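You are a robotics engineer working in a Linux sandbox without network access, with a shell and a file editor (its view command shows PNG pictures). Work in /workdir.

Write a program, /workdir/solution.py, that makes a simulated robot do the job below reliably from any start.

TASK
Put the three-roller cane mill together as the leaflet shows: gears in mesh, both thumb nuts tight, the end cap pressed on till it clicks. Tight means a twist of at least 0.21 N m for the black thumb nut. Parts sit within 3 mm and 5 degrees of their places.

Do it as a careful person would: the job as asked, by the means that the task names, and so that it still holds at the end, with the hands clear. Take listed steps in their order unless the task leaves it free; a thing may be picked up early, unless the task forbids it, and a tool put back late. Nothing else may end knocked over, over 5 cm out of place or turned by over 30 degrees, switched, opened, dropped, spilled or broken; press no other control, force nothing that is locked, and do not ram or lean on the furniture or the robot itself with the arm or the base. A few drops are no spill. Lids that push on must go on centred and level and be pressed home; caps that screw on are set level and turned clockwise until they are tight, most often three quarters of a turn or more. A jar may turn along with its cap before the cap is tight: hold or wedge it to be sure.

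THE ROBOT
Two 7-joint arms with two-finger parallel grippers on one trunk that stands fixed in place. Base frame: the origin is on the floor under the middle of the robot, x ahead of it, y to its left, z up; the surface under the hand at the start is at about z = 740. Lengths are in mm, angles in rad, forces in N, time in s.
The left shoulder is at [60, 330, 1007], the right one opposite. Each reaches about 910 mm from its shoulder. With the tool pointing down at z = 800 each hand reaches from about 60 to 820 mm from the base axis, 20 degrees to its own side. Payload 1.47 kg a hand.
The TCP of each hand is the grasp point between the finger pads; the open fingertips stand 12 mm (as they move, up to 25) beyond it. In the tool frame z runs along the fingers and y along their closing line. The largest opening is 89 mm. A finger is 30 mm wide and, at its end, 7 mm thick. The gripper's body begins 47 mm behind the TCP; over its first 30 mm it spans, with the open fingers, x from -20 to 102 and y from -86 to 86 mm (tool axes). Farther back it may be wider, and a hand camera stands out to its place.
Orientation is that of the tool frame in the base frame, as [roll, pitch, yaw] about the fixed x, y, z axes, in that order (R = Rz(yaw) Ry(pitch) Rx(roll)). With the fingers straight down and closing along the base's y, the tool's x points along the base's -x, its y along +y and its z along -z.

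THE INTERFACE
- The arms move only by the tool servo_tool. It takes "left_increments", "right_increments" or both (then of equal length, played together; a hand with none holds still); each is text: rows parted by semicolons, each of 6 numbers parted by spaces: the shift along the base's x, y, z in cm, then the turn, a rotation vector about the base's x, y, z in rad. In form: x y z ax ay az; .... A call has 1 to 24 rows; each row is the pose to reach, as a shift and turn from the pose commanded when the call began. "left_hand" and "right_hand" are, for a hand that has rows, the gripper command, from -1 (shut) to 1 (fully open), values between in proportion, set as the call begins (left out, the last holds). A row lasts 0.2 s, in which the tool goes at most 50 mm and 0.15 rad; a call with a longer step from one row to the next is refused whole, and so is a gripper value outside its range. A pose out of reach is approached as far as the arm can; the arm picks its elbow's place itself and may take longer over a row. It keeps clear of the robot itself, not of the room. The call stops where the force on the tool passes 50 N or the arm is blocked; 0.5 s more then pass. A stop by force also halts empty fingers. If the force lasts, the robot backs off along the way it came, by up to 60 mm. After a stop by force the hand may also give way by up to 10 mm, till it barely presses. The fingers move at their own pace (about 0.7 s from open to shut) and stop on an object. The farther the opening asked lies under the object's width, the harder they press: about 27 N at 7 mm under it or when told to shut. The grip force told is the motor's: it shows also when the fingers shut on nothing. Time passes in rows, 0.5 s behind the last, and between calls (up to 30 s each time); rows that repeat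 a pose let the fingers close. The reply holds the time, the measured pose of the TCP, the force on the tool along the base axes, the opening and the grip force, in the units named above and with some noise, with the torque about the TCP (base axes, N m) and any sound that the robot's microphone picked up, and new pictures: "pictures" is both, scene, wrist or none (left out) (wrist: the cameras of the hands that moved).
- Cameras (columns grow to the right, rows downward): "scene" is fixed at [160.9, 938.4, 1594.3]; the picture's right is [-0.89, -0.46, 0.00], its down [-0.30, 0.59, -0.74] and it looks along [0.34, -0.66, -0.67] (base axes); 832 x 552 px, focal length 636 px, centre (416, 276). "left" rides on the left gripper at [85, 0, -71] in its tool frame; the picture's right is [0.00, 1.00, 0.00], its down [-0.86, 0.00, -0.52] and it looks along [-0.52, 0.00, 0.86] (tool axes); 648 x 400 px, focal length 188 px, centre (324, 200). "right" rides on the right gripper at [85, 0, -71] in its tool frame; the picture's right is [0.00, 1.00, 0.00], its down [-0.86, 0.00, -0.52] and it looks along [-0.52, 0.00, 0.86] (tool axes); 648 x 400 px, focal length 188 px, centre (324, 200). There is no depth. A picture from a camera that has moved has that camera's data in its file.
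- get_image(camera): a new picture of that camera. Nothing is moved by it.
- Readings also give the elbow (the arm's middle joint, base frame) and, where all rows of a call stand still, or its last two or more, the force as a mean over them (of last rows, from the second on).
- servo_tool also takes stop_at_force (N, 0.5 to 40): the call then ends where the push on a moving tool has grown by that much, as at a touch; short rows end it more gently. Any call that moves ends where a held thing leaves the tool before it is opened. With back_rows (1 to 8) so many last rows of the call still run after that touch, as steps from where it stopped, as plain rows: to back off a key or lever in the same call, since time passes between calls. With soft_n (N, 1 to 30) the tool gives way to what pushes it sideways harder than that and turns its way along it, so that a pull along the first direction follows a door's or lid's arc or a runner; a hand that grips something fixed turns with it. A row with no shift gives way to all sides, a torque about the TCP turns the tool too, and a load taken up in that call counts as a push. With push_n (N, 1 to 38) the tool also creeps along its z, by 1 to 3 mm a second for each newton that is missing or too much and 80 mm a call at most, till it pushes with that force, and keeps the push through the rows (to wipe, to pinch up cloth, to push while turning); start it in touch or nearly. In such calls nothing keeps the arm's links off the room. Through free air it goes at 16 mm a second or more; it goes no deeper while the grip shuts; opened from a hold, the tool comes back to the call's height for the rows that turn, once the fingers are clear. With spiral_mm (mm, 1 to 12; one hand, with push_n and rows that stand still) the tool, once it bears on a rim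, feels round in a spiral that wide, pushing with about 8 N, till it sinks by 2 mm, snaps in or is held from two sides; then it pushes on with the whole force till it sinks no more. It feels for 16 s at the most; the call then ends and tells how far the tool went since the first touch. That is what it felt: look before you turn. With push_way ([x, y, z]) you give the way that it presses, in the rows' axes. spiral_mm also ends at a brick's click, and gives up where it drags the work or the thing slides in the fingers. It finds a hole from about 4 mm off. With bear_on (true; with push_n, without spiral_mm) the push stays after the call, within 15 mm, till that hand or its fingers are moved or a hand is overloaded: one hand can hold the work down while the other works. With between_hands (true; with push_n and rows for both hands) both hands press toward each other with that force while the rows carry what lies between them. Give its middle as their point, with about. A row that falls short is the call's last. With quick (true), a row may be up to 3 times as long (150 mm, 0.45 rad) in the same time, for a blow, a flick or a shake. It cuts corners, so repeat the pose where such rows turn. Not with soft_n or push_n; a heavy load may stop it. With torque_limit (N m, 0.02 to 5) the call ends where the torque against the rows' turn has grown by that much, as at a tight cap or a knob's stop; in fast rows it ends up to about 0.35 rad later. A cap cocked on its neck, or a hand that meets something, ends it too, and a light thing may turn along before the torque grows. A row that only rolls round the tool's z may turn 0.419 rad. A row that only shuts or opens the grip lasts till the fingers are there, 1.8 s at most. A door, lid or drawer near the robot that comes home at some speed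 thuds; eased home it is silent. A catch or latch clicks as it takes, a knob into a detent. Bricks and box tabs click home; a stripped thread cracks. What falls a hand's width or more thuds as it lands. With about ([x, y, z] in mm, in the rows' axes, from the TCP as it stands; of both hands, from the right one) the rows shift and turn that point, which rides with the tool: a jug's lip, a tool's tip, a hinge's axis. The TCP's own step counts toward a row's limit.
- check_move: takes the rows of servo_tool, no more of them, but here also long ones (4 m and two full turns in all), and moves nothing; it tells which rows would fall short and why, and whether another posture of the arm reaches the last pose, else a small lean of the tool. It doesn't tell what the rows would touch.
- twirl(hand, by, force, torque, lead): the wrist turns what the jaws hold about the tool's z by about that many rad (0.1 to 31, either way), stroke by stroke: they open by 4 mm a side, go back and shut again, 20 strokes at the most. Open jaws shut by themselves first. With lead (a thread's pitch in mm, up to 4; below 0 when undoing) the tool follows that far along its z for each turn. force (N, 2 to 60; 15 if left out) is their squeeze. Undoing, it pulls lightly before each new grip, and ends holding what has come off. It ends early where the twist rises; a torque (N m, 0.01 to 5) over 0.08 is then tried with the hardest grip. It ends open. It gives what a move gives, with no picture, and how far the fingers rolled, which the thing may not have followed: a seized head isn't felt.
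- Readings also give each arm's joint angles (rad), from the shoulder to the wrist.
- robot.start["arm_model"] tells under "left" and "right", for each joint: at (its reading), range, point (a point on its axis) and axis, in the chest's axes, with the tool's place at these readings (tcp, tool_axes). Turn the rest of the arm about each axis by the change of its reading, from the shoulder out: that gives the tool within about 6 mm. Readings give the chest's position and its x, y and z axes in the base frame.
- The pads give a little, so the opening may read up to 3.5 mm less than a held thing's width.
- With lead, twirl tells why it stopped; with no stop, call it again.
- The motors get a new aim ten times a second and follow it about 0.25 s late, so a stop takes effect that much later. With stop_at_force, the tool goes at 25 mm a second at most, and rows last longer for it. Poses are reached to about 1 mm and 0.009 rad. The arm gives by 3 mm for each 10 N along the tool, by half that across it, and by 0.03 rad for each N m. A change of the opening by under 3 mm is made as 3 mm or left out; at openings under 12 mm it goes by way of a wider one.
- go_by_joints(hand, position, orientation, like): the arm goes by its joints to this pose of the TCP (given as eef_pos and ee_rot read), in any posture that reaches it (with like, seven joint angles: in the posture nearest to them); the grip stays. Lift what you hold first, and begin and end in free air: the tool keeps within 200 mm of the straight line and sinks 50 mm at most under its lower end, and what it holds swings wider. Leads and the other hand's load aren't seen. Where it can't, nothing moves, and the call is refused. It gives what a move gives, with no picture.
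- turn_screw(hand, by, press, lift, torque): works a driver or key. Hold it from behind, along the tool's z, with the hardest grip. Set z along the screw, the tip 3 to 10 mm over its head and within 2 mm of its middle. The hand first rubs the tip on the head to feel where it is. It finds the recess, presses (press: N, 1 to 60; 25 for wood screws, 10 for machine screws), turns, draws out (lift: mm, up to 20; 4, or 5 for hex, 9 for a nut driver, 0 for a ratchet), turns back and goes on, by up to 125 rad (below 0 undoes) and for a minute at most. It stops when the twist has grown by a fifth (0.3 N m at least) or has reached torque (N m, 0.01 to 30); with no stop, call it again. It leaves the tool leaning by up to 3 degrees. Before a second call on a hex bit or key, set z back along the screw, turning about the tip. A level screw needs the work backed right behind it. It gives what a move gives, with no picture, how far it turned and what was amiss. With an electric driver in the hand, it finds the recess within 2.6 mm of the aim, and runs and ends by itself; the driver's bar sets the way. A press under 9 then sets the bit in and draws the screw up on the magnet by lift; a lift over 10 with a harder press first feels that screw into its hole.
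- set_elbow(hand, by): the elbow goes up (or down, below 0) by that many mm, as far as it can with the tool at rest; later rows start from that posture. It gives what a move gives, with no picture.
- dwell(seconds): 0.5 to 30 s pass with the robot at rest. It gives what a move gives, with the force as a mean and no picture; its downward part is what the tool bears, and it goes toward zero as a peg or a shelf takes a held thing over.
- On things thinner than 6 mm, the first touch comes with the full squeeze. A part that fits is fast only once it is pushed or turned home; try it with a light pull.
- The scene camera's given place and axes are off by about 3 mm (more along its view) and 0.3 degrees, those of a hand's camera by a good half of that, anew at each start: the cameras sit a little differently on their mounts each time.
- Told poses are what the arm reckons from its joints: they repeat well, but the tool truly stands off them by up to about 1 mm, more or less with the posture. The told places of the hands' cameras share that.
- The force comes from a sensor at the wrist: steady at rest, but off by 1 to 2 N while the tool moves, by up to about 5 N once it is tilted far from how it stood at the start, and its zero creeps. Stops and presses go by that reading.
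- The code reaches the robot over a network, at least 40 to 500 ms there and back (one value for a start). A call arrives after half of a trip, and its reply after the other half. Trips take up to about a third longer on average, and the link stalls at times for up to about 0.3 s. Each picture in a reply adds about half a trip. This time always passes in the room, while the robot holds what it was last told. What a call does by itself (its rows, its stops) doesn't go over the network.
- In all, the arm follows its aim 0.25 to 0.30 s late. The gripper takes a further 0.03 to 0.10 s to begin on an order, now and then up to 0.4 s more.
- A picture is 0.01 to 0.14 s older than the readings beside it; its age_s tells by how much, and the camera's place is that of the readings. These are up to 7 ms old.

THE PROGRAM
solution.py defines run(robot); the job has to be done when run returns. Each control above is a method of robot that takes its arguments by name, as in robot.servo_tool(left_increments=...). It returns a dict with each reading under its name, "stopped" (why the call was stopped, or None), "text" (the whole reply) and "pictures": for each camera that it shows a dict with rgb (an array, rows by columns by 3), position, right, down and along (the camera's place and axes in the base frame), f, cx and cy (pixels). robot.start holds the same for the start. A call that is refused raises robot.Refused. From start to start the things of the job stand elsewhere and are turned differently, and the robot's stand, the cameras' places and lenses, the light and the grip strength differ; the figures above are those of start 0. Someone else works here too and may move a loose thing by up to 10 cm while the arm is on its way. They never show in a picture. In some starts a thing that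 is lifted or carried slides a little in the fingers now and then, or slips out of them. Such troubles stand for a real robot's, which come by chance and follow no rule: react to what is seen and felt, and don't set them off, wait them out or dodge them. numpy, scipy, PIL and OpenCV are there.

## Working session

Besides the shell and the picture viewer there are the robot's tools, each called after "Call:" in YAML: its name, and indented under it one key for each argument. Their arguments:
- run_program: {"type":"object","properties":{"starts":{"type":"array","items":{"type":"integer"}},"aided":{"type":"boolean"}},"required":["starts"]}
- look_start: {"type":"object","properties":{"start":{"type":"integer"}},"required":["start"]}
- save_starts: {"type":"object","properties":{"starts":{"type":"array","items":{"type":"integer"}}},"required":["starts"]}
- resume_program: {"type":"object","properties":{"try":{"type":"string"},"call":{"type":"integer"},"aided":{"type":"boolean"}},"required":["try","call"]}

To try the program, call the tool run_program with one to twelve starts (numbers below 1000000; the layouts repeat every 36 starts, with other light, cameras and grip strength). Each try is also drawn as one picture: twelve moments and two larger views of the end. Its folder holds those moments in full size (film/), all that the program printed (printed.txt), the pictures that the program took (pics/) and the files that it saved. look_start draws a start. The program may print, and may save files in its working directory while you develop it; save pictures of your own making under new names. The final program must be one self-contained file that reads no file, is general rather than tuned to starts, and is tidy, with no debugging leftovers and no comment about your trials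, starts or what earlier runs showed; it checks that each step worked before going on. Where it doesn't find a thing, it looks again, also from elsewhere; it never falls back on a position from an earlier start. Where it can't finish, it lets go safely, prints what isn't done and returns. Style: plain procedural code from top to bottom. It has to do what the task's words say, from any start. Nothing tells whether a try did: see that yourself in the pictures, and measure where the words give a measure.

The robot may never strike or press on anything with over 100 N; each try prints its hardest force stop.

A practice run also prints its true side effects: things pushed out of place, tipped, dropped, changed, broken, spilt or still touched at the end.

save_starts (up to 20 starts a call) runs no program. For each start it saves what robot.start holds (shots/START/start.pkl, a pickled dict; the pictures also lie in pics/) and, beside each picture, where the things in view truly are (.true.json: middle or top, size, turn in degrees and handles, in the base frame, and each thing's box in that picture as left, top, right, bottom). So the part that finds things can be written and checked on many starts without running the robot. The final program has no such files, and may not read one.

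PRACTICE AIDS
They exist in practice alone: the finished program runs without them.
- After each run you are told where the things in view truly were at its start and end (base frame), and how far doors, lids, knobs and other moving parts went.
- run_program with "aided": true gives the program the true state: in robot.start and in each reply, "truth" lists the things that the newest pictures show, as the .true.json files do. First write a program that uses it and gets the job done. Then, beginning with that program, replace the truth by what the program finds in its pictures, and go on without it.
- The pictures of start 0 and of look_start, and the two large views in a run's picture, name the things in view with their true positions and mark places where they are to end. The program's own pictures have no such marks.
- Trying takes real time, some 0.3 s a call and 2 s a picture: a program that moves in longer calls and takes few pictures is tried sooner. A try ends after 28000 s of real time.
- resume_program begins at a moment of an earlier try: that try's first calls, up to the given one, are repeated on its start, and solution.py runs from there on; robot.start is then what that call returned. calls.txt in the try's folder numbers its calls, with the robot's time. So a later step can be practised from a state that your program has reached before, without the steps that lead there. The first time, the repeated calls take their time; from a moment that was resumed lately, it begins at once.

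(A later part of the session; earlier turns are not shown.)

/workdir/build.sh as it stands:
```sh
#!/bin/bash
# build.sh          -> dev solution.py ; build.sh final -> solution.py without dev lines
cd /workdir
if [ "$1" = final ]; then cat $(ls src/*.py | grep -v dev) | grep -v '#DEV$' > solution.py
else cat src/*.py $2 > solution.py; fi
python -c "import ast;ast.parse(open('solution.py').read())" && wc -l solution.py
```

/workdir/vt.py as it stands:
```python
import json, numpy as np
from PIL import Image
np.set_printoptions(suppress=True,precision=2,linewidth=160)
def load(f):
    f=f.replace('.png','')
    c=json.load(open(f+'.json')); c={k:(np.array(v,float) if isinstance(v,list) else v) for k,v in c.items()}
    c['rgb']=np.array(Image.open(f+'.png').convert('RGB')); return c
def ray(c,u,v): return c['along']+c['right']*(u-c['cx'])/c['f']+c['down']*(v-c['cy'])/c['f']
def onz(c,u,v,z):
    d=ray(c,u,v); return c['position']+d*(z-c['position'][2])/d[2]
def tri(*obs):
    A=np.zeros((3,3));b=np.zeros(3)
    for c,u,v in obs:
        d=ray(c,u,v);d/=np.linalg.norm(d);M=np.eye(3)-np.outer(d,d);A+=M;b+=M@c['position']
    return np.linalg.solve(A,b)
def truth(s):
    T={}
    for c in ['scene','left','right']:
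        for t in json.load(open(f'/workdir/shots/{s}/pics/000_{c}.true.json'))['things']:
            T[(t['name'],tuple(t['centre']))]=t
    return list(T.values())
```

```bash
cd /workdir && cat src/60* src/70*
```

```text
# ---------------------------------------------------------------- choosing how to hold and where to put

def make_hold(width, floor, tilt=0.0, yaw=0.0, x=0.0, cost=0.0, seats=True):
    """A way to hold a part: by its width at x, the fingertips down to floor. grip is its pose in the tool frame."""
    tip, turn = finger_reach(width) + 1, hand_turn(yaw, tilt)
    pinch = turn @ [np.clip(-16 * tilt, -8, 8), 0, tip - 9]
    height = floor + (tip - 4) * np.cos(tilt) + 11 * abs(np.sin(tilt)) + 4
    return dict(grip=inv(frame((x - pinch[0], -pinch[1], height), turn)), width=width, seats=seats,
                cost=cost + 4 * abs(tilt))


def side_hold(width, height, depth, tilt):
    """A hold about a round part's waist, from which it can be stood up if it lies."""
    turn = hand_turn(0, tilt)
    return dict(grip=inv(frame(UP * height - depth * turn[:, 2], turn)), width=width, seats=False, cost=4 + abs(tilt))


TILTS = (0.0, 0.25, 0.5, 0.7)
ROLLER_HOLDS = ([make_hold(16, 79, tilt) for tilt in TILTS]
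                + [side_hold(45.6, 52, 7, tilt) for tilt in (-0.8, -0.95, 1.15)])
HOLDS = {
    'dark roller': ROLLER_HOLDS,
    'pale roller': ROLLER_HOLDS,
    'pillar': [make_hold(24, 52, tilt) for tilt in TILTS],
    'plate': [make_hold(40, 2, tilt, 0, x, abs(x) / 20, not tilt) for tilt in TILTS for x in (0, -30, 30)],
    'bush': [make_hold(32, 13.5)] + [make_hold(32, 8, tilt, seats=False) for tilt in TILTS[1:]],
    'nut': [make_hold(32, 4, tilt, seats=not tilt) for tilt in TILTS],
    'gear': [make_hold(54.8, 1.5, tilt, k * np.pi / 6, seats=not tilt) for tilt in TILTS for k in range(3)],
    'crank': [make_hold(30, 3, tilt, yaw, seats=not tilt) for tilt in TILTS for yaw in (0, np.pi)]
    + [make_hold(22, 25, tilt, k * np.pi / 4, 120, 2, False) for tilt in TILTS for k in range(8)],
    'cap': [make_hold(22, 3, tilt, seats=not tilt) for tilt in TILTS],
}
SPARE_OPENING = 14


def alike(pose, period):
    """A part's pose, and those turned about its axis that are as good."""
    return [pose @ frame(turn=UP * a) for a in np.arange(0, 2 * np.pi - 0.01, period or np.pi / 12)]


def rate(hand, poses, points, heights, lift):
    """The cost of each tool pose, from its room among the heights and the arm's ease; inf if it can't be."""
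    poses, costs = np.array(poses), np.full(len(poses), np.inf)
    above = poses.copy()
    above[:, 2, 3] += lift
    fit = np.flatnonzero((spare_reach(hand, poses) > 0) & (spare_reach(hand, above) > 0))
    if len(fit):
        joints = solve_joints(hand, poses[fit])
        fit, joints = (a[np.abs(joints[:, 6]) < 2.75] for a in (fit, joints))
    if len(fit):
        room = sum(clearance(points, poses[fit], grown(heights, margin)) > 0.3 for margin in (1.5, 4.5, 9, 15))
        roll, now = joints[:, 6], NOW['reading'][hand + '_joint angles'][6]
        costs[fit] = (np.array([np.inf, 9, 3, 1, 0])[room] + 0.2 * np.abs(roll - now) + np.maximum(0, np.abs(roll) - 2)
                      + 0.7 * np.abs(joints[:, 4]) + 3 * np.maximum(0, joints[:, 3] - 2.7)
                      + np.maximum(0, 1 - spare_reach(hand, above[fit]) / 12))
    return costs


def costs_of(hand, hold, poses, heights, lift, points=np.zeros((0, 3))):
    """The cost of each of a part's poses for a hand with that hold."""
    points = np.vstack([hand_cloud(hold['width'] + SPARE_OPENING), points])
    return rate(hand, [pose @ inv(hold['grip']) for pose in poses], points, heights, lift)


def cheapest(costs, poses):
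    return costs.min(), poses[costs.argmin()]


def best_pick(hand, hold, thing):
    poses = alike(thing['pose'], SHAPES[thing['kind']]['period'])
    return cheapest(costs_of(hand, hold, poses, height_map(thing), 50), poses)


def seats_for(kind, x):
    """The poses in which a part is in its place on the bed."""
    yaw = np.pi / 12 if kind == 'gear' and x else 0.0
    return alike(the_bed()['pose'] @ upright(x, 0, SEAT_HEIGHTS[kind], yaw), SHAPES[kind]['period'])


def roller_under(seat):
    return min((thing for thing in THINGS if thing['kind'] in SQUARES), key=lambda t: norm((t['pose'] - seat)[:2, 3]))


def on_square(seat):
    """The pose above a seat in which a gear or the crank has just slipped onto its roller's square."""
    roller = roller_under(seat)
    top = apply(roller['pose'], SQUARES[roller['kind']]['lines'][0][0])[2]
    return upright(*seat[:2, 3], top - 9, yaw_of(seat) + wrap(yaw_of(roller['pose']) - yaw_of(seat), np.pi / 2))


def best_seat(hand, hold, kind, x, heights):
    if not hold['seats']:
        return np.inf, None
    seats, heights = seats_for(kind, x), heights.copy()
    own = apply(seats[0], cloud([cylinder(hold['width'] / 2, 0, 0)], 1.0))
    heights[cells_of(own)] = 0
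    costs = costs_of(hand, hold, seats, heights, mate_height(seats[0]) + 15 - seats[0][2, 3])
    if kind == 'gear':
        costs = np.maximum(costs, costs_of(hand, hold, [on_square(seat) for seat in seats], heights, 25))
    return cheapest(costs, seats)


def mate_height(seat):
    """The height of what stands on the bed at a seat."""
    return TABLE + grown(height_map(*loose()), 9)[cells_of(seat[:3, 3])]


def builder():
    """The hand nearest to the mill."""
    return min(HANDS, key=lambda hand: norm(ARMS[hand]['shoulder'] - the_bed()['pose'][:3, 3]))


def best_spot(hand, hold, kind, heights):
    """A clear place on the table where this hand can stand a part, for the builder to take it from above."""
    room = cv2.distanceTransform((heights[::2, ::2] == 0).astype(np.uint8), cv2.DIST_L2, 5) * PLAN_STEP
    near, far = (norm((PLAN - ARMS[h]['shoulder'])[..., :2], axis=2) for h in (builder(), hand))
    worth = np.minimum(room, 90) - np.maximum(0, near - 600) - np.maximum(0, 350 - near) - np.maximum(0, far - 600) / 4
    worth[(PLAN[..., 0] < 350) | (PLAN[..., 1] > 650) | (near > 660) | (room < 40)] = -np.inf
    points = apply(hold['grip'], SHAPES[kind]['cloud'][::3] + 2 * UP)
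    best = np.inf, None
    for _ in range(12):
        cell = np.unravel_index(worth.argmax(), worth.shape)
        if best[0] < 3 or worth[cell] == -np.inf:
            break
        poses = alike(frame(PLAN[cell]), 0)
        best = min(best, cheapest(costs_of(hand, hold, poses, heights, 50, points), poses), key=lambda b: b[0])
        worth[norm(PLAN - PLAN[cell], axis=2) < 55] = -np.inf
    return best


def choose_hold(thing, x, hands=HANDS):
    """The hand and hold that best get a thing to its seat, or else to a spot on the way: cost, hand, hold."""
    best, heights = (np.inf, None, None), height_map(thing)
    for hold in sorted(HOLDS[thing['kind']], key=lambda h: h['cost']):
        for hand in hands:
            cost = hold['cost'] + (hand != builder()) + hold.get('failed', 0)
            if cost < best[0]:
                cost += best_pick(hand, hold, thing)[0]
            if cost < best[0]:
                onward = best_seat(hand, hold, thing['kind'], x, heights)[0]
                if onward > 8 and cost + 8 < best[0]:
                    onward = min(onward, 8 + best_spot(hand, hold, thing['kind'], heights)[0])
                best = min(best, (cost + onward, hand, hold), key=lambda b: b[0])
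    return best


# ---------------------------------------------------------------- keeping track of things

# Where the hands look at the table from: first high up, then lower and from other sides.
LOOKOUTS = [
    [('right', 570, -130, 1060, 0), ('left', 540, 110, 1060, 0), ('left', 600, 400, 1060, 0), ('left', 520, 650, 1060, 0)],
    [('right', 380, -200, 980, 0), ('right', 650, -300, 980, 0), ('right', 640, -40, 980, 0.6), ('left', 360, 60, 980, -0.7),
     ('left', 640, 200, 980, -0.6), ('left', 360, 330, 980, 0), ('left', 690, 450, 980, 0.2), ('left', 370, 640, 980, 0.7),
     ('left', 600, 700, 980, 0.5)],
]


def survey(lookouts, views=()):
    """Looks over the whole table, and finds what has moved or isn't known."""
    views = list(views)
    for hand, x, y, z, yaw in lookouts:
        park(other(hand))
        poses = [raised(hand, frame((x, y, z), hand_turn(yaw, 0.25)), z + up) for up in range(0, 150, 20)]
        travel(hand, first_free(hand, poses))
        views.append(look(hand))
    for thing in THINGS[:]:
        shape, others = SHAPES[thing['kind']], bodies(thing)
        chosen = best_views(shape, thing['pose'], views, others, 3)
        if thing['kind'] == 'bed':
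            fit_mill(chosen)
        elif 'seat' not in thing and chosen:
            thing['pose'] = settle(shape, thing['pose'], chosen, others)
            note('resurvey', thing['kind'], likeness(shape, thing['pose'], chosen, others))  #DEV
            if likeness(shape, thing['pose'], chosen, others) < 0.7 * LEAST_LIKENESS[thing['kind']]:
                forget(thing)
    for kind in SHAPES:
        if lacking(kind):
            find(kind, views)


def review(view):
    """Finds those loose things again that a close view shows to have gone from their places."""
    gone = []
    for thing in loose():
        if norm((thing['pose'][:3, 3] - view['eye'])[:2]) < 230 and thing['kind'] != 'leaflet':
            match = colour_match(SHAPES[thing['kind']], thing['pose'], [view], bodies(thing))
            if match is not None and match < 0.3: note('review', thing['kind'], match, thing['pose'])  #DEV
            if match is not None and match < 0.1:
                gone.append(thing)
    for thing in gone:
        forget(thing)
        find(thing['kind'], [view])
        if lacking(thing['kind']):
            THINGS.append(thing)


def mill_shape(*but):
    """The bed with the parts that are fitted to it, as one shape."""
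    solids, lines = list(SHAPES['bed']['solids']), list(SHAPES['bed']['lines'])
    for thing in THINGS:
        if 'seat' in thing and not any(thing is b for b in but):
            shape = SHAPES[thing['kind']]
            solids += [dict(solid, mid=apply(thing['seat'], solid['mid'])) for solid in shape['solids']]
            lines += [apply(thing['seat'], line) for line in shape['lines']]
    return dict(SHAPES['bed'], solids=solids, lines=lines, radius=200)


def move_mill(pose):
    the_bed()['pose'] = pose
    for thing in THINGS:
        if 'seat' in thing:
            thing['pose'] = pose @ thing['seat']


def fit_mill(views):
    """Measures where the mill stands."""
    shape, others = mill_shape(), [(SHAPES[thing['kind']], thing['pose']) for thing in loose()]
    before = the_bed()['pose']
    for reach, swing in ((4.5, 0.016), (18, 0.1), (110, 0.3)):
        pose = shifted(before, UP * (TABLE - before[2, 3]))
        while True:
            step = max(1.5, reach / 27)
            pose, _ = search(shape, pose, views[-2:], shift_grid(steps(reach, step), steps(reach, step)),
                             np.outer(steps(swing, step / 150), UP), others)
            break
        pose, share = refine(shape, pose, views, [3, 3, 1, 0, 0, 0.02], others)
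        score = edge_scores(shape, pose, views, [pose], others)[0]
        note('mill', pose, 'moved', (pose - before)[:3, 3], 'share', share, 'edges', score)  #DEV
        [dev_draw('mill', view, [(shape, pose)]) for view in views[-1:]]  #DEV
        if score > 0.35:
            return move_mill(pose)
    raise RuntimeError('the mill does not look as it should')


def fit_square(roller, views):
    """Measures how a fitted roller's square is turned."""
    shape, others = SQUARES[roller['kind']], bodies(roller)
    views = [view for view in views if seen(view, apply(roller['pose'], shape['lines'][0]), others).all()]
    if views:
        pose, _ = search(shape, roller['pose'], views, shift_grid(steps(1.2, 0.4), steps(1.2, 0.4)),
                         np.outer(steps(np.pi / 4, 0.05), UP), others)
        pose, share = refine(shape, pose, views, [0.5, 0.5, 0.2, 0, 0, 0.05], others, reaches=(1, 1))
        note('square', roller['kind'], roller['seat'][0, 3], np.degrees(wrap(yaw_of(pose), np.pi / 2)), (pose - roller['pose'])[:3, 3], share, edge_scores(shape, pose, views, [pose], others))  #DEV
        dev_draw('square %d' % roller['seat'][0, 3], views[-1], [(shape, pose)], 4, 10)  #DEV
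        roller['seat'] = upright(*roller['seat'][:3, 3], yaw_of(pose) - yaw_of(the_bed()['pose']))
        roller['pose'] = the_bed()['pose'] @ roller['seat']


def holding(hand):
    held = ARMS[hand]['held']
    return held is not None and abs(gap(hand) - held['width']) < 4


def fit_held(hand, views):
    """Measures how a part sits in the fingers."""
    held = ARMS[hand]['held']
    shape = SHAPES[held['kind']]
    if not holding(hand):
        raise RuntimeError('the %s slipped out of the fingers' % held['kind'])
    riding = []
    for view in views:
        pose = inv(view['tool']) @ view['pose']
        riding.append(dict(view, pose=pose, back=inv(pose), eye=pose[:3, 3], hand=[(view['hand'][0][0], np.eye(4))]))
    swings = shape['radius'] > 45 or shape['top'] > 50
    grip, _ = search(shape, held['grip'], riding[-1:], shift_grid(steps(4, 0.5), [0]),
                     np.outer(steps(0.04 * swings, 0.01), [0, 1, 0]), about=np.array([0, 0, 10.0]))
    spread = [2, 0.4, 0.1, 0.004, 0.03 if swings else 0.004, 0.05 * (0 < shape['period'] != np.pi)]
    grip, share = refine(shape, grip, riding, spread, prior=held['grip'], reaches=(1.5, 1.5, 1, 1))
    note('held', held['kind'], 'change', (grip - held['grip'])[:3, 3], np.degrees(rot_vector(grip[:3, :3] @ held['grip'][:3, :3].T)), 'share', share, 'edges', edge_scores(shape, grip, riding, [grip]))  #DEV
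    dev_draw('held', riding[-1], [(shape, grip)])  #DEV
    held['grip'] = grip


def fit_seated(thing, view):
    """How far above its seat a fitted part is seen to be."""
    shape, others = SHAPES[thing['kind']], bodies(thing)
    pose, _ = search(shape, thing['pose'], [view], shift_grid([0], [0], np.arange(-2, 16, 0.5)), others=others)
    pose, share = refine(shape, pose, [view], [0.2, 0.2, 2, 0, 0, 0.03 * (shape['period'] > 0)], others, reaches=(1.5, 1, 1))
    note('SEATED', thing['kind'], (pose - thing['pose'])[:3, 3], np.degrees(wrap(yaw_of(pose) - yaw_of(thing['pose']))), 'share', share, 'edges', edge_scores(shape, pose, [view], [pose], others), 'colour', colour_match(shape, pose, [view], others))  #DEV
    dev_draw('seated', view, [(shape, pose)])  #DEV
    return (pose - thing['pose'])[2, 3]


def first_free(hand, poses, opening=None):
    """The first of the poses that a hand can take up in free air."""
    points = np.vstack([laden_cloud(hand), hand_cloud(opening or gap(hand))])
    fit = (clearance(points, poses, wary_heights()) > 10) & ~np.isnan(solve_joints(hand, poses)[:, 0])
    if not fit.any():
        raise RuntimeError('the %s hand gets no view' % hand)
    return poses[fit.argmax()]


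def look_from_above(hand, turn, target, height, opening=None):
    """A picture with the camera over a target, about height above it."""
    pose = frame(target + UP * height - turn @ ARMS[hand]['mount'][:3, 3], turn)
    travel(hand, first_free(hand, [raised(hand, pose, pose[2, 3] + up) for up in range(0, 300, 15)], opening), opening)
    return look(hand)
```

```bash
cd /workdir && cat src/80*; cat resume.py; cat dev.py
```

```text
# ---------------------------------------------------------------- handling parts

def nearest(poses, pose):
    return max(poses, key=lambda other: np.trace(other[:3, :3].T @ pose[:3, :3]))


def locate(thing, views, reach, swing):
    """Fits a loose thing in close views; the last of them has to show it."""
    shape, others = SHAPES[thing['kind']], bodies(thing)
    pose = settle(shape, thing['pose'], views, others, reach, swing)
    note('view', len(views), thing['kind'], pose, (pose - thing['pose'])[:3, 3], 'like', likeness(shape, pose, views[-1:], others), colour_match(shape, pose, views[-1:], others))  #DEV
    dev_draw('pick', views[-1], [(shape, pose)])  #DEV
    if likeness(shape, pose, views[-1:], others) < 0.6 * LEAST_LIKENESS[thing['kind']]:
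        raise RuntimeError('the %s is not where it was' % thing['kind'])
    thing['pose'] = pose


def pick(hand, hold, thing, x):
    """Looks closely at a thing and takes it up."""
    shape = SHAPES[thing['kind']]
    grasp = best_pick(hand, hold, thing)[1] @ inv(hold['grip'])
    top = apply(thing['pose'], shape['cloud'])[:, 2].max()
    target = apply(thing['pose'], shape['middle'])
    views = [look_from_above(hand, grasp[:3, :3], target, top - target[2] + 140, hold['width'] + SPARE_OPENING)]
    locate(thing, views, 9, 0.15)
    review(views[0])
    hold = choose_hold(thing, x, [hand])[2]
    if hold is None:
        raise RuntimeError('the %s hand finds no hold on the %s' % (hand, thing['kind']))
    thing['pose'] = best_pick(hand, hold, thing)[1]
    grasp = thing['pose'] @ inv(hold['grip'])
    rise = min(50, top + 12 - apply(grasp, hand_cloud(hold['width']))[:, 2].min())
    move_in(hand, shifted(grasp, UP * rise), hold['width'] + SPARE_OPENING)
    views.append(look(hand))
    locate(thing, views, 0, 0)
    thing['pose'] = nearest(alike(thing['pose'], shape['period']), grasp @ hold['grip'])
    grasp = thing['pose'] @ inv(hold['grip'])
    if follow(hand, [shifted(grasp, UP * rise)] + [grasp], 4, stop_at_force=6):
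        hold['failed'] = hold.get('failed', 0) + 2
        raise RuntimeError('the fingers met something beside the %s' % thing['kind'])
    follow(hand, [grasp] * 2, opening=hold['width'] - 9)
    if abs(gap(hand) - hold['width']) > 4:
        follow(hand, [grasp] * 2, opening=hold['width'] + SPARE_OPENING)
        raise RuntimeError('the fingers missed the %s' % thing['kind'])
    grip = inv(tool(hand)) @ thing['pose']
    grip[1, 3] = hold['grip'][1, 3]
    forget(thing)
    ARMS[hand]['held'] = dict(hold, kind=thing['kind'], grip=grip)
    if follow(hand, [shifted(tool(hand), UP * 12)], 6) or not holding(hand):
        raise RuntimeError('the %s slipped out of the fingers' % thing['kind'])


def move_in(hand, goal, opening=None):
    """Goes to a pose close to things: straight if that is clear, else over them."""
    points, start = laden_cloud(hand), tool(hand)
    shift, turn = (goal - start)[:3, 3], rot_vector(goal[:3, :3] @ start[:3, :3].T)
    if norm(turn) < 0.9 and norm(shift) < 250 and (opening is None or abs(opening - gap(hand)) < 4):
        for via in (frame(start[:3, 3] + shift * [1, 1, 0.5], goal[:3, :3]), frame(start[:3, 3] + shift * [1, 1, 0], goal[:3, :3])):
            path = [frame(start[:3, 3] + (via - start)[:3, 3] * k, rot(turn * k) @ start[:3, :3]) for k in np.linspace(0, 1, 12)]
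            if clearance(points, path, grown(height_map(), 8)).min() > 5 and spare_reach(hand, via) > 0:
                if follow(hand, [via, via, goal, goal], 30) or not arrived(hand, goal):
                    raise RuntimeError('the %s arm was stopped on its way' % hand)
                return
    travel(hand, goal, opening)


def let_go(hand, **facts):
    """Opens the fingers and draws them up. Returns the thing that was held."""
    held = ARMS[hand]['held']
    thing = dict(kind=held['kind'], pose=tool(hand) @ held['grip'], **facts)
    follow(hand, [tool(hand)] * 2, opening=held['width'] + SPARE_OPENING)
    ARMS[hand]['held'] = None
    THINGS.append(thing)
    follow(hand, [raised(hand, tool(hand), tool(hand)[2, 3] + 50)], 20)
    return thing


def set_down(hand):
    """Stands the held part on a clear spot of the table."""
    held = ARMS[hand]['held']
    _, spot = best_spot(hand, held, held['kind'], height_map())
    if spot is None:
        raise RuntimeError('there is no room to stand the %s' % held['kind'])
    travel(hand, shifted(spot @ inv(held['grip']), UP * 40))
    fit_held(hand, [look(hand)])
    goal = spot @ inv(held['grip'])
    follow(hand, [shifted(goal, UP * 6)], 20)
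    follow(hand, [shifted(goal, -UP * 3)], 1.0, stop_at_force=3)
    let_go(hand)


# ---------------------------------------------------------------- fitting parts

def carry_to(hand, pose, step=5.0, **options):
    """Moves the held part to a pose. Returns how far above it the part ends."""
    held = ARMS[hand]['held']
    follow(hand, [pose @ inv(held['grip'])], step, **options)
    if not holding(hand):
        raise RuntimeError('the %s slipped out of the fingers' % held['kind'])
    return (tool(hand) @ held['grip'] - pose)[2, 3]


def aim(hand, kind, x):
    """Brings the held part over its seat, measuring both. Returns the seat."""
    held, keyed = ARMS[hand]['held'], kind in ('gear', 'crank')
    seat, views = best_seat(hand, held, kind, x, height_map())[1], []
    mate = mate_height(seat)
    for height in (45, 15, 4):
        start = on_square(seat) if keyed else seat
        over = shifted(start, UP * (mate + height - start[2, 3]))
        if height == 45:
            turn = (start @ inv(held['grip']))[:3, :3]
            for aside in (70, -70) if kind == 'plate' else (0,):
                views.append(look_from_above(hand, turn, np.r_[seat[:2, 3], mate] + aside * turn[:, 1], 100))
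        elif height == 15:
            move_in(hand, over @ inv(held['grip']))
            views.append(look(hand))
        else:
            carry_to(hand, over)
            return seat
        fit_mill(views)
        fit_held(hand, views)
        if keyed:
            fit_square(roller_under(seat), views)
        seat = nearest(seats_for(kind, x), seat)


def feel_in(hand, goal, turns=(0, 0, 0, 0)):
    """Lowers the held part to a pose; where it sticks it feels round, turned by the next of the turns."""
    held = ARMS[hand]['held']
    for turn in turns:
        pose = goal @ frame(turn=UP * turn)
        if turn:
            carry_to(hand, shifted(pose, UP * ((tool(hand) @ held['grip'] - goal)[2, 3] + 2)), stop_at_force=12)
        left = carry_to(hand, shifted(pose, -UP * 2), 2.0, stop_at_force=6) - 2
        note('PUSH', held['kind'], 'left', left, 'side', (tool(hand) @ held['grip'] - goal)[:2, 3])  #DEV
        if left > 2:
            follow(hand, [tool(hand)] * 4, push_n=10, spiral_mm=4, push_way=[0, 0, -1])
            miss = (tool(hand) @ held['grip'] - goal)[:3, 3]
            note('SPIRAL', 'left', miss[2], 'side', miss[:2])  #DEV
            if miss[2] < left - 2:
                goal = shifted(pose, miss * [1, 1, 0])
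            left = miss[2]
        if left < 2:
            return goal
    raise RuntimeError('the %s does not go in' % held['kind'])


def key_on(hand, seat):
    """Slips a gear or the crank onto its square, turns it to where it belongs and lowers it."""
    start = on_square(seat)
    at = feel_in(hand, start, (0, 0.12, -0.12, 0.25, -0.25, 0.45, -0.45, 0.7))
    seat = shifted(seat, (at - start)[:3, 3])
    carry_to(hand, at)
    carry_to(hand, shifted(seat, UP * (start - seat)[2, 3]), torque_limit=0.5)
    feel_in(hand, seat, (0, 0.1, -0.1, 0.2, -0.2))


def press_on(hand, seat):
    """Presses the cap onto its pin till it clicks."""
    note('CAP touch', carry_to(hand, seat, 1.5, stop_at_force=4))
    for force in (15, 25, 36):
        follow(hand, [tool(hand)] * 10, push_n=force, push_way=[0, 0, -1])
        note('CAP', force, (tool(hand) @ ARMS[hand]['held']['grip'] - seat)[:3, 3], [k for k in NOW['reading'] if not k.startswith(('left', 'right'))])
        if 'click' in NOW['reading']['text']:
            break
    note('CAP pull', carry_to(hand, shifted(seat, UP * 5), 1, stop_at_force=4))


def screw_on(hand, seat):
    """Starts a thumb nut on its stud and turns it tight."""
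    held = ARMS[hand]['held']
    left = carry_to(hand, seat, 1.0, stop_at_force=4)
    note('NUT touch', left, (tool(hand) @ held['grip'] - seat)[:2, 3])
    if seat[1, 3] > the_bed()['pose'][1, 3]:
        follow(hand, [tool(hand)] * 4, push_n=6, spiral_mm=2.5, push_way=[0, 0, -1])
        note('NUT spiral', (tool(hand) @ held['grip'] - seat)[:3, 3])
    start = tool(hand)
    axis = (start @ held['grip'])[:3, 3]
    follow(hand, [turned(start, -UP * a, axis) for a in np.arange(0.1, 1.81, 0.1)], push_n=5, torque_limit=0.3)
    note('NUT turned', (tool(hand) @ held['grip'] - seat)[:3, 3], NOW['reading'][hand + '_torque'])
    z = tool(hand)[2, 3]
    follow(hand, [shifted(tool(hand), UP * 6)], 1, stop_at_force=10)
    note('NUT pull', tool(hand)[2, 3] - z)
    follow(hand, [shifted(tool(hand), -UP * 7)], 1, stop_at_force=3)
    for _ in range(4):
        act('twirl', hand=hand, by=22, force=15, torque=0.3, lead=1.1)
        note('TWIRL', tool(hand), (tool(hand) @ held['grip'] - seat)[:3, 3], gap(hand), NOW['reading']['stopped'], extra_text())
        if NOW['reading']['stopped']:
            break
    act('twirl', hand=hand, by=1, force=15, torque=0.3)
    note('TWIRL again', tool(hand), NOW['reading']['stopped'], extra_text(), [k for k in NOW['reading'] if not k.startswith(('left', 'right'))])


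FITTERS = {'nut': screw_on, 'gear': key_on, 'crank': key_on, 'cap': press_on}


def fetch(kind, x):
    """Gets a part into a hand that can fit it, standing it elsewhere first if need be. Returns the hand."""
    for _ in range(3):
        plans = [(*choose_hold(thing, x), thing) for thing in loose() if thing['kind'] == kind]
        cost, hand, hold, thing = min(plans, key=lambda plan: plan[0], default=(np.inf, None, None, None))
        if cost == np.inf:
            raise RuntimeError('no %s is found that a hand can take' % kind)
        note('STEP', kind, x, 'cost', cost, hand, hold['cost'], thing['pose'])  #DEV
        park(other(hand))
        pick(hand, hold, thing, x)
        if best_seat(hand, ARMS[hand]['held'], kind, x, height_map())[0] < np.inf:
            return hand
        set_down(hand)
    raise RuntimeError('no hand gets the %s to its place' % kind)


def do_step(kind, x):
    if kind == 'gear':
        hand, seat = builder(), seats_for(kind, x)[0]
        park(other(hand))
        views = [look_from_above(hand, hand_turn(outward(hand, seat[:3, 3])), seat[:3, 3], 130)]
        fit_mill(views)
        fit_square(roller_under(seat), views)
    hand = fetch(kind, x)
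    seat = aim(hand, kind, x)
    FITTERS.get(kind, feel_in)(hand, seat)
    thing = let_go(hand, seat=inv(the_bed()['pose']) @ seat)
    if kind == 'gear':
        roller_under(seat)['seat'][:3, :3] = thing['seat'][:3, :3]
    move_mill(the_bed()['pose'])
    view = look(hand)
    fit_seated(thing, view)
    note('truth', [t for t in NOW['reading'].get('truth', []) if kind in t['name']] if kind in ('nut', 'cap') else '')  #DEV


def recover():
    """Gets the hands free and clear after a mishap."""
    for hand in HANDS:
        if not holding(hand):
            ARMS[hand]['held'] = None
        if tool(hand)[2, 3] < 980:
            follow(hand, [raised(hand, tool(hand), tool(hand)[2, 3] + 60)], 10)
        if holding(hand):
            set_down(hand)


def assemble():
    for kind, x in STEPS[:NOW.get('upto', 99)]:
        if not any(t['kind'] == kind and 'seat' in t and abs(t['seat'][0, 3] - x) < 9 for t in THINGS):
            for attempt in range(4):
                try:
                    dev_state()  #DEV
                    if attempt:
                        survey(LOOKOUTS[(attempt - 1) % 2])
                    do_step(kind, x)
                    break
                except RuntimeError as trouble:
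                    note('TROUBLE', trouble)  #DEV
                    print(trouble)
                    recover()
            else:
                return
    dev_state()  #DEV
    for hand in HANDS:
        park(hand)


def run(robot):
    NOW.update(robot=robot, reading=robot.start)
    for hand in HANDS:
        learn_arm(hand, robot.start)
        calibrate(hand, robot.start)
    survey(LOOKOUTS[0], [make_view(robot.start['pictures'][hand], hand, gap(hand)) for hand in HANDS])
    bed = the_bed()
    bed['pose'] = nearest(alike(bed['pose'], np.pi), upright(0, 0, 0, -np.pi / 2))
    assemble()
# resume.py RUN:CALL ... [extra.py]: builds a solution.py that goes on from saved states
import sys,base64,zlib,glob,os,subprocess
B=[]
for a in sys.argv[1:]:
    if ':' in a:
        r,c=a.split(':'); B.append(base64.b64encode(zlib.compress(open(f'runs/{r}/state_{int(c):03d}.pkl','rb').read())).decode())
t=f'''
def restore(robot):
    import base64, zlib
    S = [_pickle.loads(zlib.decompress(base64.b64decode(b))) for b in {B!r}]
    eye = {{h: np.array(robot.start['pictures'][h]['position']) for h in robot.start.get('pictures', {{}}) if h in HANDS}}
    def off(s):
        if 'left_eef_pos' in robot.start: return sum(norm(np.array(s[3][h + '_eef_pos']) - robot.start[h + '_eef_pos']) for h in HANDS)
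        return sum(norm((tool_pose(s[3], h) @ s[1][h]['mount'])[:3, 3] - eye[h]) for h in eye)
    k = int(np.argmin([off(s) for s in S])); a, b, c, r = S[k]
    THINGS[:] = a; ARMS.update(b); NOW.update(robot=robot, reading=r, calls=c, mode=k)
def run(robot):
    restore(robot)
    assemble()
'''
for a in sys.argv[1:]:
    if a.endswith('.py'): t+=open(a).read()
    if a.isdigit(): t+=f"NOW['upto'] = {a}\n"
open('/tmp/extra.py','w').write(t); subprocess.run(['./build.sh','dev','/tmp/extra.py'])
# offline harness: loads the program's sources
import os
os.environ['OMP_NUM_THREADS']=os.environ['OPENBLAS_NUM_THREADS']='1'
import glob,pickle,json,time,sys
from vt import load,truth
for _f in sorted(glob.glob('/workdir/src/*.py')): exec(compile(open(_f).read(),_f,'exec'))
np.set_printoptions(suppress=True,precision=2,linewidth=170)
KIND={'red mill bed':'bed','pale short roller':'pale roller','dark long roller':'dark roller','brass bush':'bush','yellow gear':'gear','aluminium pillar':'pillar','red bridge plate':'plate','mill crank':'crank','black thumb nut':'nut','green end cap':'cap','wooden rest block':'block'}
def setup(s):
    st=pickle.load(open(f'/workdir/shots/{s}/start.pkl','rb'))
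    for h in HANDS: ARMS[h]={}; calibrate(h,st)
    return st
def pview(f,op=88.8):
    return make_view(load(f),'left' if 'left' in f.split('/')[-1] else 'right',op)
def draw(view,bodies,zoom=3,pad=12,full=False):
    P=[project(view,outline(s,p,view)[0]) for s,p in bodies]; P=np.vstack(P+[np.zeros((0,2))])
    if full or not len(P): lo,hi=np.array([0,0]),view['size']
    else: lo=np.maximum(P.min(0)-pad,0).astype(int);hi=np.minimum(P.max(0)+pad,view['size']).astype(int)
    im=(255*(np.clip(view['image'][lo[1]:hi[1],lo[0]:hi[0]],0,255)/255)**.75).astype(np.uint8); z=min(zoom,1300/im.shape[1]); im=cv2.resize(im,None,fx=z,fy=z,interpolation=cv2.INTER_CUBIC)
    for p in P: 
        q=np.round((p-lo+.5)*z-.5).astype(int); im[max(q[1],0):q[1]+(2 if z>2.5 else 1),max(q[0],0):q[0]+(2 if z>2.5 else 1)]=(0,255,255)
    return im
def sheet(ims,f='v/m.png',W=1500):
    x=y=h=0;pl=[]
    for i in ims:
        if x+i.shape[1]>W: x=0;y+=h;h=0
        pl.append((x,y));x+=i.shape[1];h=max(h,i.shape[0])
    S=np.zeros((y+h,W,3),np.uint8)
    for i,(x,y) in zip(ims,pl): S[y:y+i.shape[0],x:x+i.shape[1]]=i
    cv2.imwrite(f,S[...,::-1])
def ortho(view,z=TABLE,res=1.5,x=(150,1000),y=(-450,900)):
    X,Y=np.meshgrid(np.arange(*x,res),np.arange(*y,res),indexing='ij')
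    return sample(view['image'],project(view,np.dstack([X,Y,X*0+z])))
def true_things(s,T=None):
    out=[]
    for t in (T or truth(s)):
        k=KIND[t['name']]; c=np.array(t['centre'],float); y=np.radians(t['yaw'])
        if k=='crank': p=upright(*c,y)@frame(turn=(0,np.radians(t['tilt']),0))@frame((-58,0,-31))
        elif t['tilt']>45: p=None
        else: p=upright(c[0],c[1],t['foot_top_z'][0],y)
        out.append(dict(kind=k,pose=p,centre=c,yaw=y,tilt=t['tilt']))
    return out
def runviews(run):
    """name -> view, with the dev facts in view['facts']"""
    d=glob.glob(f'/workdir/runs/{run}*')[0] if not os.path.isdir(f'/workdir/runs/{run}') else f'/workdir/runs/{run}'
    facts=[]
    with open(d+'/views.pkl','rb') as f:
        while True:
            try: facts.append(pickle.load(f))
            except EOFError: break
    pics=[p for p in sorted(glob.glob(d+'/pics/*.png'),key=lambda p:int(p.split('/')[-1].split('_')[0])) if '/000_' not in p and 'scene' not in p]
    out={}
    for a,p in zip(facts,pics[len(pics)-len(facts):]):
        h=a['hand']; ARMS.setdefault(h,{}).update({'mount':a['mount'],'mount error':a['error']})
        v=make_view(load(p),h,a['opening']); v['name']=a['name']; v['facts']=a; v['file']=p
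        if a['held']: v['hand'].append((SHAPES[a['held']['kind']],v['tool']@a['held']['grip']))
        out[int(a['name'].split('_')[0])]=v
    return out
def crop(v,box,z=4,g=.6):
    im=cv2.imread(v['file'])[...,::-1][box[1]:box[3],box[0]:box[2]]
    return cv2.resize((255*(im/255)**g).astype(np.uint8),None,fx=z,fy=z,interpolation=cv2.INTER_CUBIC)
def samp(lines,counts=None):
    if counts is None: counts=[max(2,int(norm(np.diff(l,axis=0),axis=1).sum()/1.0)) for l in lines]
    P,W=zip(*[along_lines([l],norm(np.diff(l,axis=0),axis=1).sum()/n) for l,n in zip(lines,counts)])
    return np.vstack(P),np.vstack(W),counts
def gfit2(build,par,sig,items,rng=(4,3,3,2,2,1.5,1.5,1),zoom=4,show=True):
    """items: (views,pose,psig[,others]); build(D,k)->(solids,lines)"""
    names=list(par); n=len(names)
    x0=np.r_[[par[k] for k in names],np.zeros(6*len(items))]
    s=np.r_[[sig.get(k,sig['*']) for k in names],np.concatenate([i[2] for i in items])]+1e-6; x=x0.copy()
    def geo(x,k,v,counts=None):
        D=dict(zip(names,x[:n])); so,ex=build(D,k); p=x[n+6*k:n+6*k+6]; T=items[k][1]@frame(p[:3],p[3:])
        if 'cam' in v:
            e=np.array([D.get(v['cam']+a,0)+D.get('c'+a,0) for a in ('x','y','z','rx','ry','rz')])
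            T=v['pose']@inv(frame(e[:3],np.radians(e[3:])))@v['back']@T
        eye=apply(inv(T),v['eye']); L=[l for q in so if q['edged'] for l in solid_lines(q,eye)]+ex
        P,W,counts=samp(L,counts); return apply(T,P),W@T[:3,:3].T,counts,so,T
    for r in rng:
        A=[];b=[];ww=[];keep=[]
        for k,it in enumerate(items):
          for v in it[0]:
            P,W,counts,so,T=geo(x,k,v); uv=project(v,P); N=normals(v,P,W)
            ok=~hidden(P,v['eye'],[(dict(solids=so,middle=np.zeros(3),radius=400),T)],-.2)&in_picture(v,uv,6)&~hidden(P,v['eye'],v['hand'][:it[4] if len(it)>4 else 1]+(it[3] if len(it)>3 else []),1)
            d,w=edge_offsets(v,uv,N,r); w=w*ok
            J=np.zeros((len(P),len(x)))
            for j in list(range(n))+list(range(n+6*k,n+6*k+6)):
                if s[j]>1e-5:
                    xx=x.copy(); e=s[j]*.01; xx[j]+=e; J[:,j]=((project(v,geo(xx,k,v,counts)[0])-uv)*N).sum(1)/e
            m=w>0; A.append(J[m]);b.append(d[m]);ww.append(w[m]); keep.append((v,uv[ok],w[ok]))
        A=np.vstack(A);b=np.concatenate(b);w=np.concatenate(ww)/4
        H=A.T@(A*w[:,None])+np.diag(1/s**2); x=x+np.linalg.solve(H,A.T@(w*b)+(x0-x)/s**2)
    sd=np.sqrt(np.diag(inv(H)))
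    print(' '.join(f'{k}={x[j]:.2f}({sd[j]:.2f})' for j,k in enumerate(names)),'rms',np.sqrt((w*b*b).sum()/w.sum()).round(2))
    if show:
        for k in range(len(items)): print('  ',k,x[n+6*k:n+6*k+3].round(2),np.degrees(x[n+6*k+3:n+6*k+6]).round(2))
    ims=[]
    for v,uv,w in keep:
        if not len(uv): continue
        lo=np.maximum(uv.min(0)-10,0).astype(int);hi=np.minimum(uv.max(0)+10,v['size']).astype(int)
        z=min(zoom,740/(hi-lo)[0]); im=crop(v,(*lo,*hi),z,.7)
        for p,q in zip(uv[::2],w[::2]): cv2.circle(im,tuple(np.round((p-lo+.5)*z-.5).astype(int)),1,(0,255,255) if q>.3 else (255,0,255),-1)
        ims.append(im)
    return ims
fmt=_fmt
if os.path.exists('/workdir/v/m.png'): os.remove('/workdir/v/m.png')
```

Call:
run_program:
  starts: [0,3,5,7]
  aided: true

```text
start 0: the program ran to its end; ended at 1202 s after 355 calls; force stops 0; side effects: none; picture: runs/011_start0/film.png
truly, at the start (base frame, mm): red mill bed middle [607.0, 176.0, 798.0], turned -87.0 degrees; pale short roller middle [438.0, 569.0, 799.0], turned -66.0 degrees; brass bush middle [535.0, 401.0, 751.0], turned 171.0 degrees; yellow gear middle [462.0, -23.0, 746.0], turned 160.0 degrees; dark long roller middle [519.0, 474.0, 810.0], turned 20.0 degrees; brass bush middle [591.0, 579.0, 751.0], turned -174.0 degrees; yellow gear middle [721.0, -83.0, 746.0], turned 147.0 degrees; pale short roller middle [761.0, 265.0, 799.0], turned 178.0 degrees; brass bush middle [732.0, 488.0, 751.0], turned 123.0 degrees; yellow gear middle [726.0, -235.0, 746.0], turned -122.0 degrees; aluminium pillar middle [518.0, 196.0, 777.0], turned -143.0 degrees; aluminium pillar middle [671.0, 663.0, 777.0], turned -87.0 degrees; red bridge plate middle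 [399.0, 360.0, 747.0], turned 106.0 degrees; mill crank middle [422.0, 105.0, 767.0], turned 85.0 degrees; black thumb nut middle [484.0, 140.0, 747.0], turned -32.0 degrees; black thumb nut middle [573.0, -127.0, 747.0], turned 101.0 degrees
truly, at the end (base frame, mm): red mill bed middle [607.0, 176.0, 798.0], turned -87.0 degrees; pale short roller middle [605.0, 224.0, 815.0], turned -75.0 degrees; yellow gear middle [605.0, 224.0, 863.0], turned -75.0 degrees; dark long roller middle [608.0, 176.0, 826.0], turned 8.0 degrees; yellow gear middle [608.0, 176.0, 863.0], turned -84.0 degrees; pale short roller middle [610.0, 128.0, 816.0], turned 109.0 degrees; yellow gear middle [610.0, 128.0, 863.0], turned -75.0 degrees; aluminium pillar middle [613.0, 57.0, 797.0], turned -111.0 degrees; aluminium pillar middle [601.0, 294.0, 797.0], turned -101.0 degrees; red bridge plate middle [608.0, 176.0, 841.0], turned 93.0 degrees; mill crank middle [616.0, 117.0, 897.0], turned -82.0 degrees; black thumb nut middle [613.0, 58.0, 855.0], turned -120.0 degrees; black thumb nut middle [601.0, 294.0, 855.0], turned 148.0 degrees; green end cap middle [689.0, 151.0, 748.0], turned 46.0 degrees; wooden roller holder middle [660.0, 500.0, 749.0], turned -90.0 degrees

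start 3: the program ran to its end; ended at 878 s after 342 calls; force stops 0; side effects: none; picture: runs/011_start3/film.png
truly, at the start (base frame, mm): red mill bed middle [532.0, 103.0, 798.0], turned -89.0 degrees; pale short roller middle [521.0, 308.0, 799.0], turned 11.0 degrees; brass bush middle [378.0, 458.0, 751.0], turned 116.0 degrees; yellow gear middle [662.0, 69.0, 746.0], turned -54.0 degrees; dark long roller middle [478.0, 380.0, 810.0], turned -175.0 degrees; brass bush middle [524.0, 486.0, 751.0], turned -116.0 degrees; yellow gear middle [555.0, -115.0, 746.0], turned 41.0 degrees; pale short roller middle [748.0, 526.0, 799.0], turned -80.0 degrees; brass bush middle [684.0, 331.0, 751.0], turned 84.0 degrees; yellow gear middle [685.0, -333.0, 746.0], turned -110.0 degrees; aluminium pillar middle [682.0, 275.0, 777.0], turned 108.0 degrees; aluminium pillar middle [651.0, 216.0, 777.0], turned 158.0 degrees; red bridge plate middle [413.0, 115.0, 747.0], turned -88.0 degrees; mill crank middle [417.0, -73.0, 767.0], turned 175.0 degrees; black thumb nut middle [326.0, 109.0, 747.0], turned -175.0 degrees; black thumb nut middle [537.0, -192.0, 747.0], turned 49.0 degrees
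truly, at the end (base frame, mm): red mill bed middle [532.0, 103.0, 798.0], turned -89.0 degrees; pale short roller middle [531.0, 151.0, 816.0], turned 17.0 degrees; yellow gear middle [532.0, 55.0, 863.0], turned -72.0 degrees; dark long roller middle [532.0, 103.0, 827.0], turned 177.0 degrees; yellow gear middle [531.0, 151.0, 863.0], turned 20.0 degrees; pale short roller middle [532.0, 55.0, 816.0], turned -161.0 degrees; brass bush middle [533.0, 54.0, 846.0], turned 118.0 degrees; yellow gear middle [533.0, 103.0, 863.0], turned -2.0 degrees; aluminium pillar middle [534.0, -15.0, 797.0], turned 80.0 degrees; red bridge plate middle [532.0, 102.0, 841.0], turned -89.0 degrees; mill crank middle [530.0, 44.0, 898.0], turned -93.0 degrees; black thumb nut middle [529.0, 221.0, 855.0], turned -142.0 degrees; black thumb nut middle [534.0, -15.0, 855.0], turned -49.0 degrees; green end cap middle [533.0, 103.0, 897.0], turned -83.0 degrees; wooden roller holder middle [610.0, 400.0, 749.0], turned -90.0 degrees
the bush is not where it was

start 5: the program ran to its end; ended at 1134 s after 383 calls; force stops 0; side effects: cm crank on the floor; picture: runs/011_start5/film.png
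truly, at the start (base frame, mm): red mill bed middle [577.0, 124.0, 798.0], turned -80.0 degrees; pale short roller middle [569.0, 475.0, 799.0], turned 171.0 degrees; brass bush middle [731.0, 94.0, 751.0], turned 91.0 degrees; yellow gear middle [705.0, -88.0, 746.0], turned 2.0 degrees; dark long roller middle [857.0, 433.0, 810.0], turned -178.0 degrees; brass bush middle [469.0, 299.0, 751.0], turned 96.0 degrees; yellow gear middle [809.0, -203.0, 746.0], turned 72.0 degrees; pale short roller middle [420.0, 498.0, 799.0], turned 43.0 degrees; brass bush middle [783.0, 601.0, 751.0], turned 38.0 degrees; yellow gear middle [654.0, -266.0, 746.0], turned 79.0 degrees; aluminium pillar middle [746.0, 363.0, 777.0], turned -61.0 degrees; aluminium pillar middle [720.0, 245.0, 777.0], turned 32.0 degrees; red bridge plate middle [442.0, 131.0, 747.0], turned 86.0 degrees; mill crank middle [503.0, -159.0, 771.0], turned -56.0 degrees; black thumb nut middle [605.0, -124.0, 747.0], turned -43.0 degrees; black thumb nut middle [725.0, 162.0, 747.0], turned -104.0 degrees
truly, at the end (base frame, mm): red mill bed middle [577.0, 124.0, 798.0], turned -80.0 degrees; pale short roller middle [569.0, 172.0, 816.0], turned 108.0 degrees; brass bush middle [569.0, 172.0, 846.0], turned 99.0 degrees; yellow gear middle [585.0, 77.0, 863.0], turned 104.0 degrees; dark long roller middle [577.0, 125.0, 826.0], turned -163.0 degrees; yellow gear middle [577.0, 125.0, 863.0], turned -74.0 degrees; pale short roller middle [585.0, 77.0, 815.0], turned 10.0 degrees; brass bush middle [586.0, 77.0, 846.0], turned -41.0 degrees; yellow gear middle [569.0, 173.0, 863.0], turned 106.0 degrees; aluminium pillar middle [598.0, 8.0, 797.0], turned -96.0 degrees; aluminium pillar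 middle [557.0, 241.0, 797.0], turned 45.0 degrees; red bridge plate middle [578.0, 125.0, 841.0], turned 100.0 degrees; black thumb nut middle [597.0, 8.0, 855.0], turned -126.0 degrees; black thumb nut middle [556.0, 240.0, 855.0], turned -108.0 degrees; green end cap middle [425.0, -47.0, 748.0], turned 177.0 degrees; wooden roller holder middle [660.0, 450.0, 749.0], turned -90.0 degrees
the mill does not look as it should
no crank is found that a hand can take
no crank is found that a hand can take
the mill does not look as it should

start 7: the program ran to its end; ended at 1251 s after 390 calls; force stops 0; side effects: cm crank on the floor; picture: runs/011_start7/film.png
truly, at the start (base frame, mm): red mill bed middle [531.0, 297.0, 798.0], turned -96.0 degrees; pale short roller middle [496.0, 523.0, 799.0], turned -11.0 degrees; brass bush middle [397.0, 631.0, 751.0], turned 0.0 degrees; yellow gear middle [695.0, 67.0, 746.0], turned 44.0 degrees; dark long roller middle [574.0, 805.0, 810.0], turned 98.0 degrees; brass bush middle [517.0, 652.0, 751.0], turned -100.0 degrees; yellow gear middle [548.0, 17.0, 746.0], turned 49.0 degrees; pale short roller middle [693.0, 302.0, 799.0], turned 72.0 degrees; brass bush middle [678.0, 505.0, 751.0], turned -68.0 degrees; yellow gear middle [675.0, 181.0, 746.0], turned 90.0 degrees; aluminium pillar middle [321.0, 371.0, 777.0], turned 90.0 degrees; aluminium pillar middle [379.0, 575.0, 777.0], turned 168.0 degrees; red bridge plate middle [379.0, 292.0, 747.0], turned -92.0 degrees; mill crank middle [413.0, 60.0, 767.0], turned -14.0 degrees; black thumb nut middle [649.0, 419.0, 747.0], turned -157.0 degrees; black thumb nut middle [587.0, -107.0, 747.0], turned -103.0 degrees
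truly, at the end (base frame, mm): red mill bed middle [530.0, 297.0, 798.0], turned -95.0 degrees; pale short roller middle [525.0, 250.0, 816.0], turned -87.0 degrees; brass bush middle [531.0, 297.0, 846.0], turned -62.0 degrees; yellow gear middle [532.0, 296.0, 863.0], turned 82.0 degrees; dark long roller middle [531.0, 297.0, 826.0], turned 82.0 degrees; brass bush middle [535.0, 345.0, 846.0], turned -170.0 degrees; yellow gear middle [525.0, 250.0, 863.0], turned 6.0 degrees; pale short roller middle [535.0, 345.0, 816.0], turned 14.0 degrees; brass bush middle [526.0, 250.0, 846.0], turned -140.0 degrees; yellow gear middle [535.0, 346.0, 863.0], turned 13.0 degrees; aluminium pillar middle [520.0, 180.0, 797.0], turned 55.0 degrees; aluminium pillar middle [541.0, 415.0, 797.0], turned 162.0 degrees; red bridge plate middle [531.0, 297.0, 841.0], turned -95.0 degrees; black thumb nut middle [519.0, 180.0, 855.0], turned 113.0 degrees; black thumb nut middle [541.0, 415.0, 855.0], turned -52.0 degrees; green end cap middle [343.0, -56.0, 748.0], turned -94.0 degrees
the bush does not go in
the bush is not where it was
the mill does not look as it should
no crank is found that a hand can take
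no crank is found that a hand can take
no crank is found that a hand can take
```

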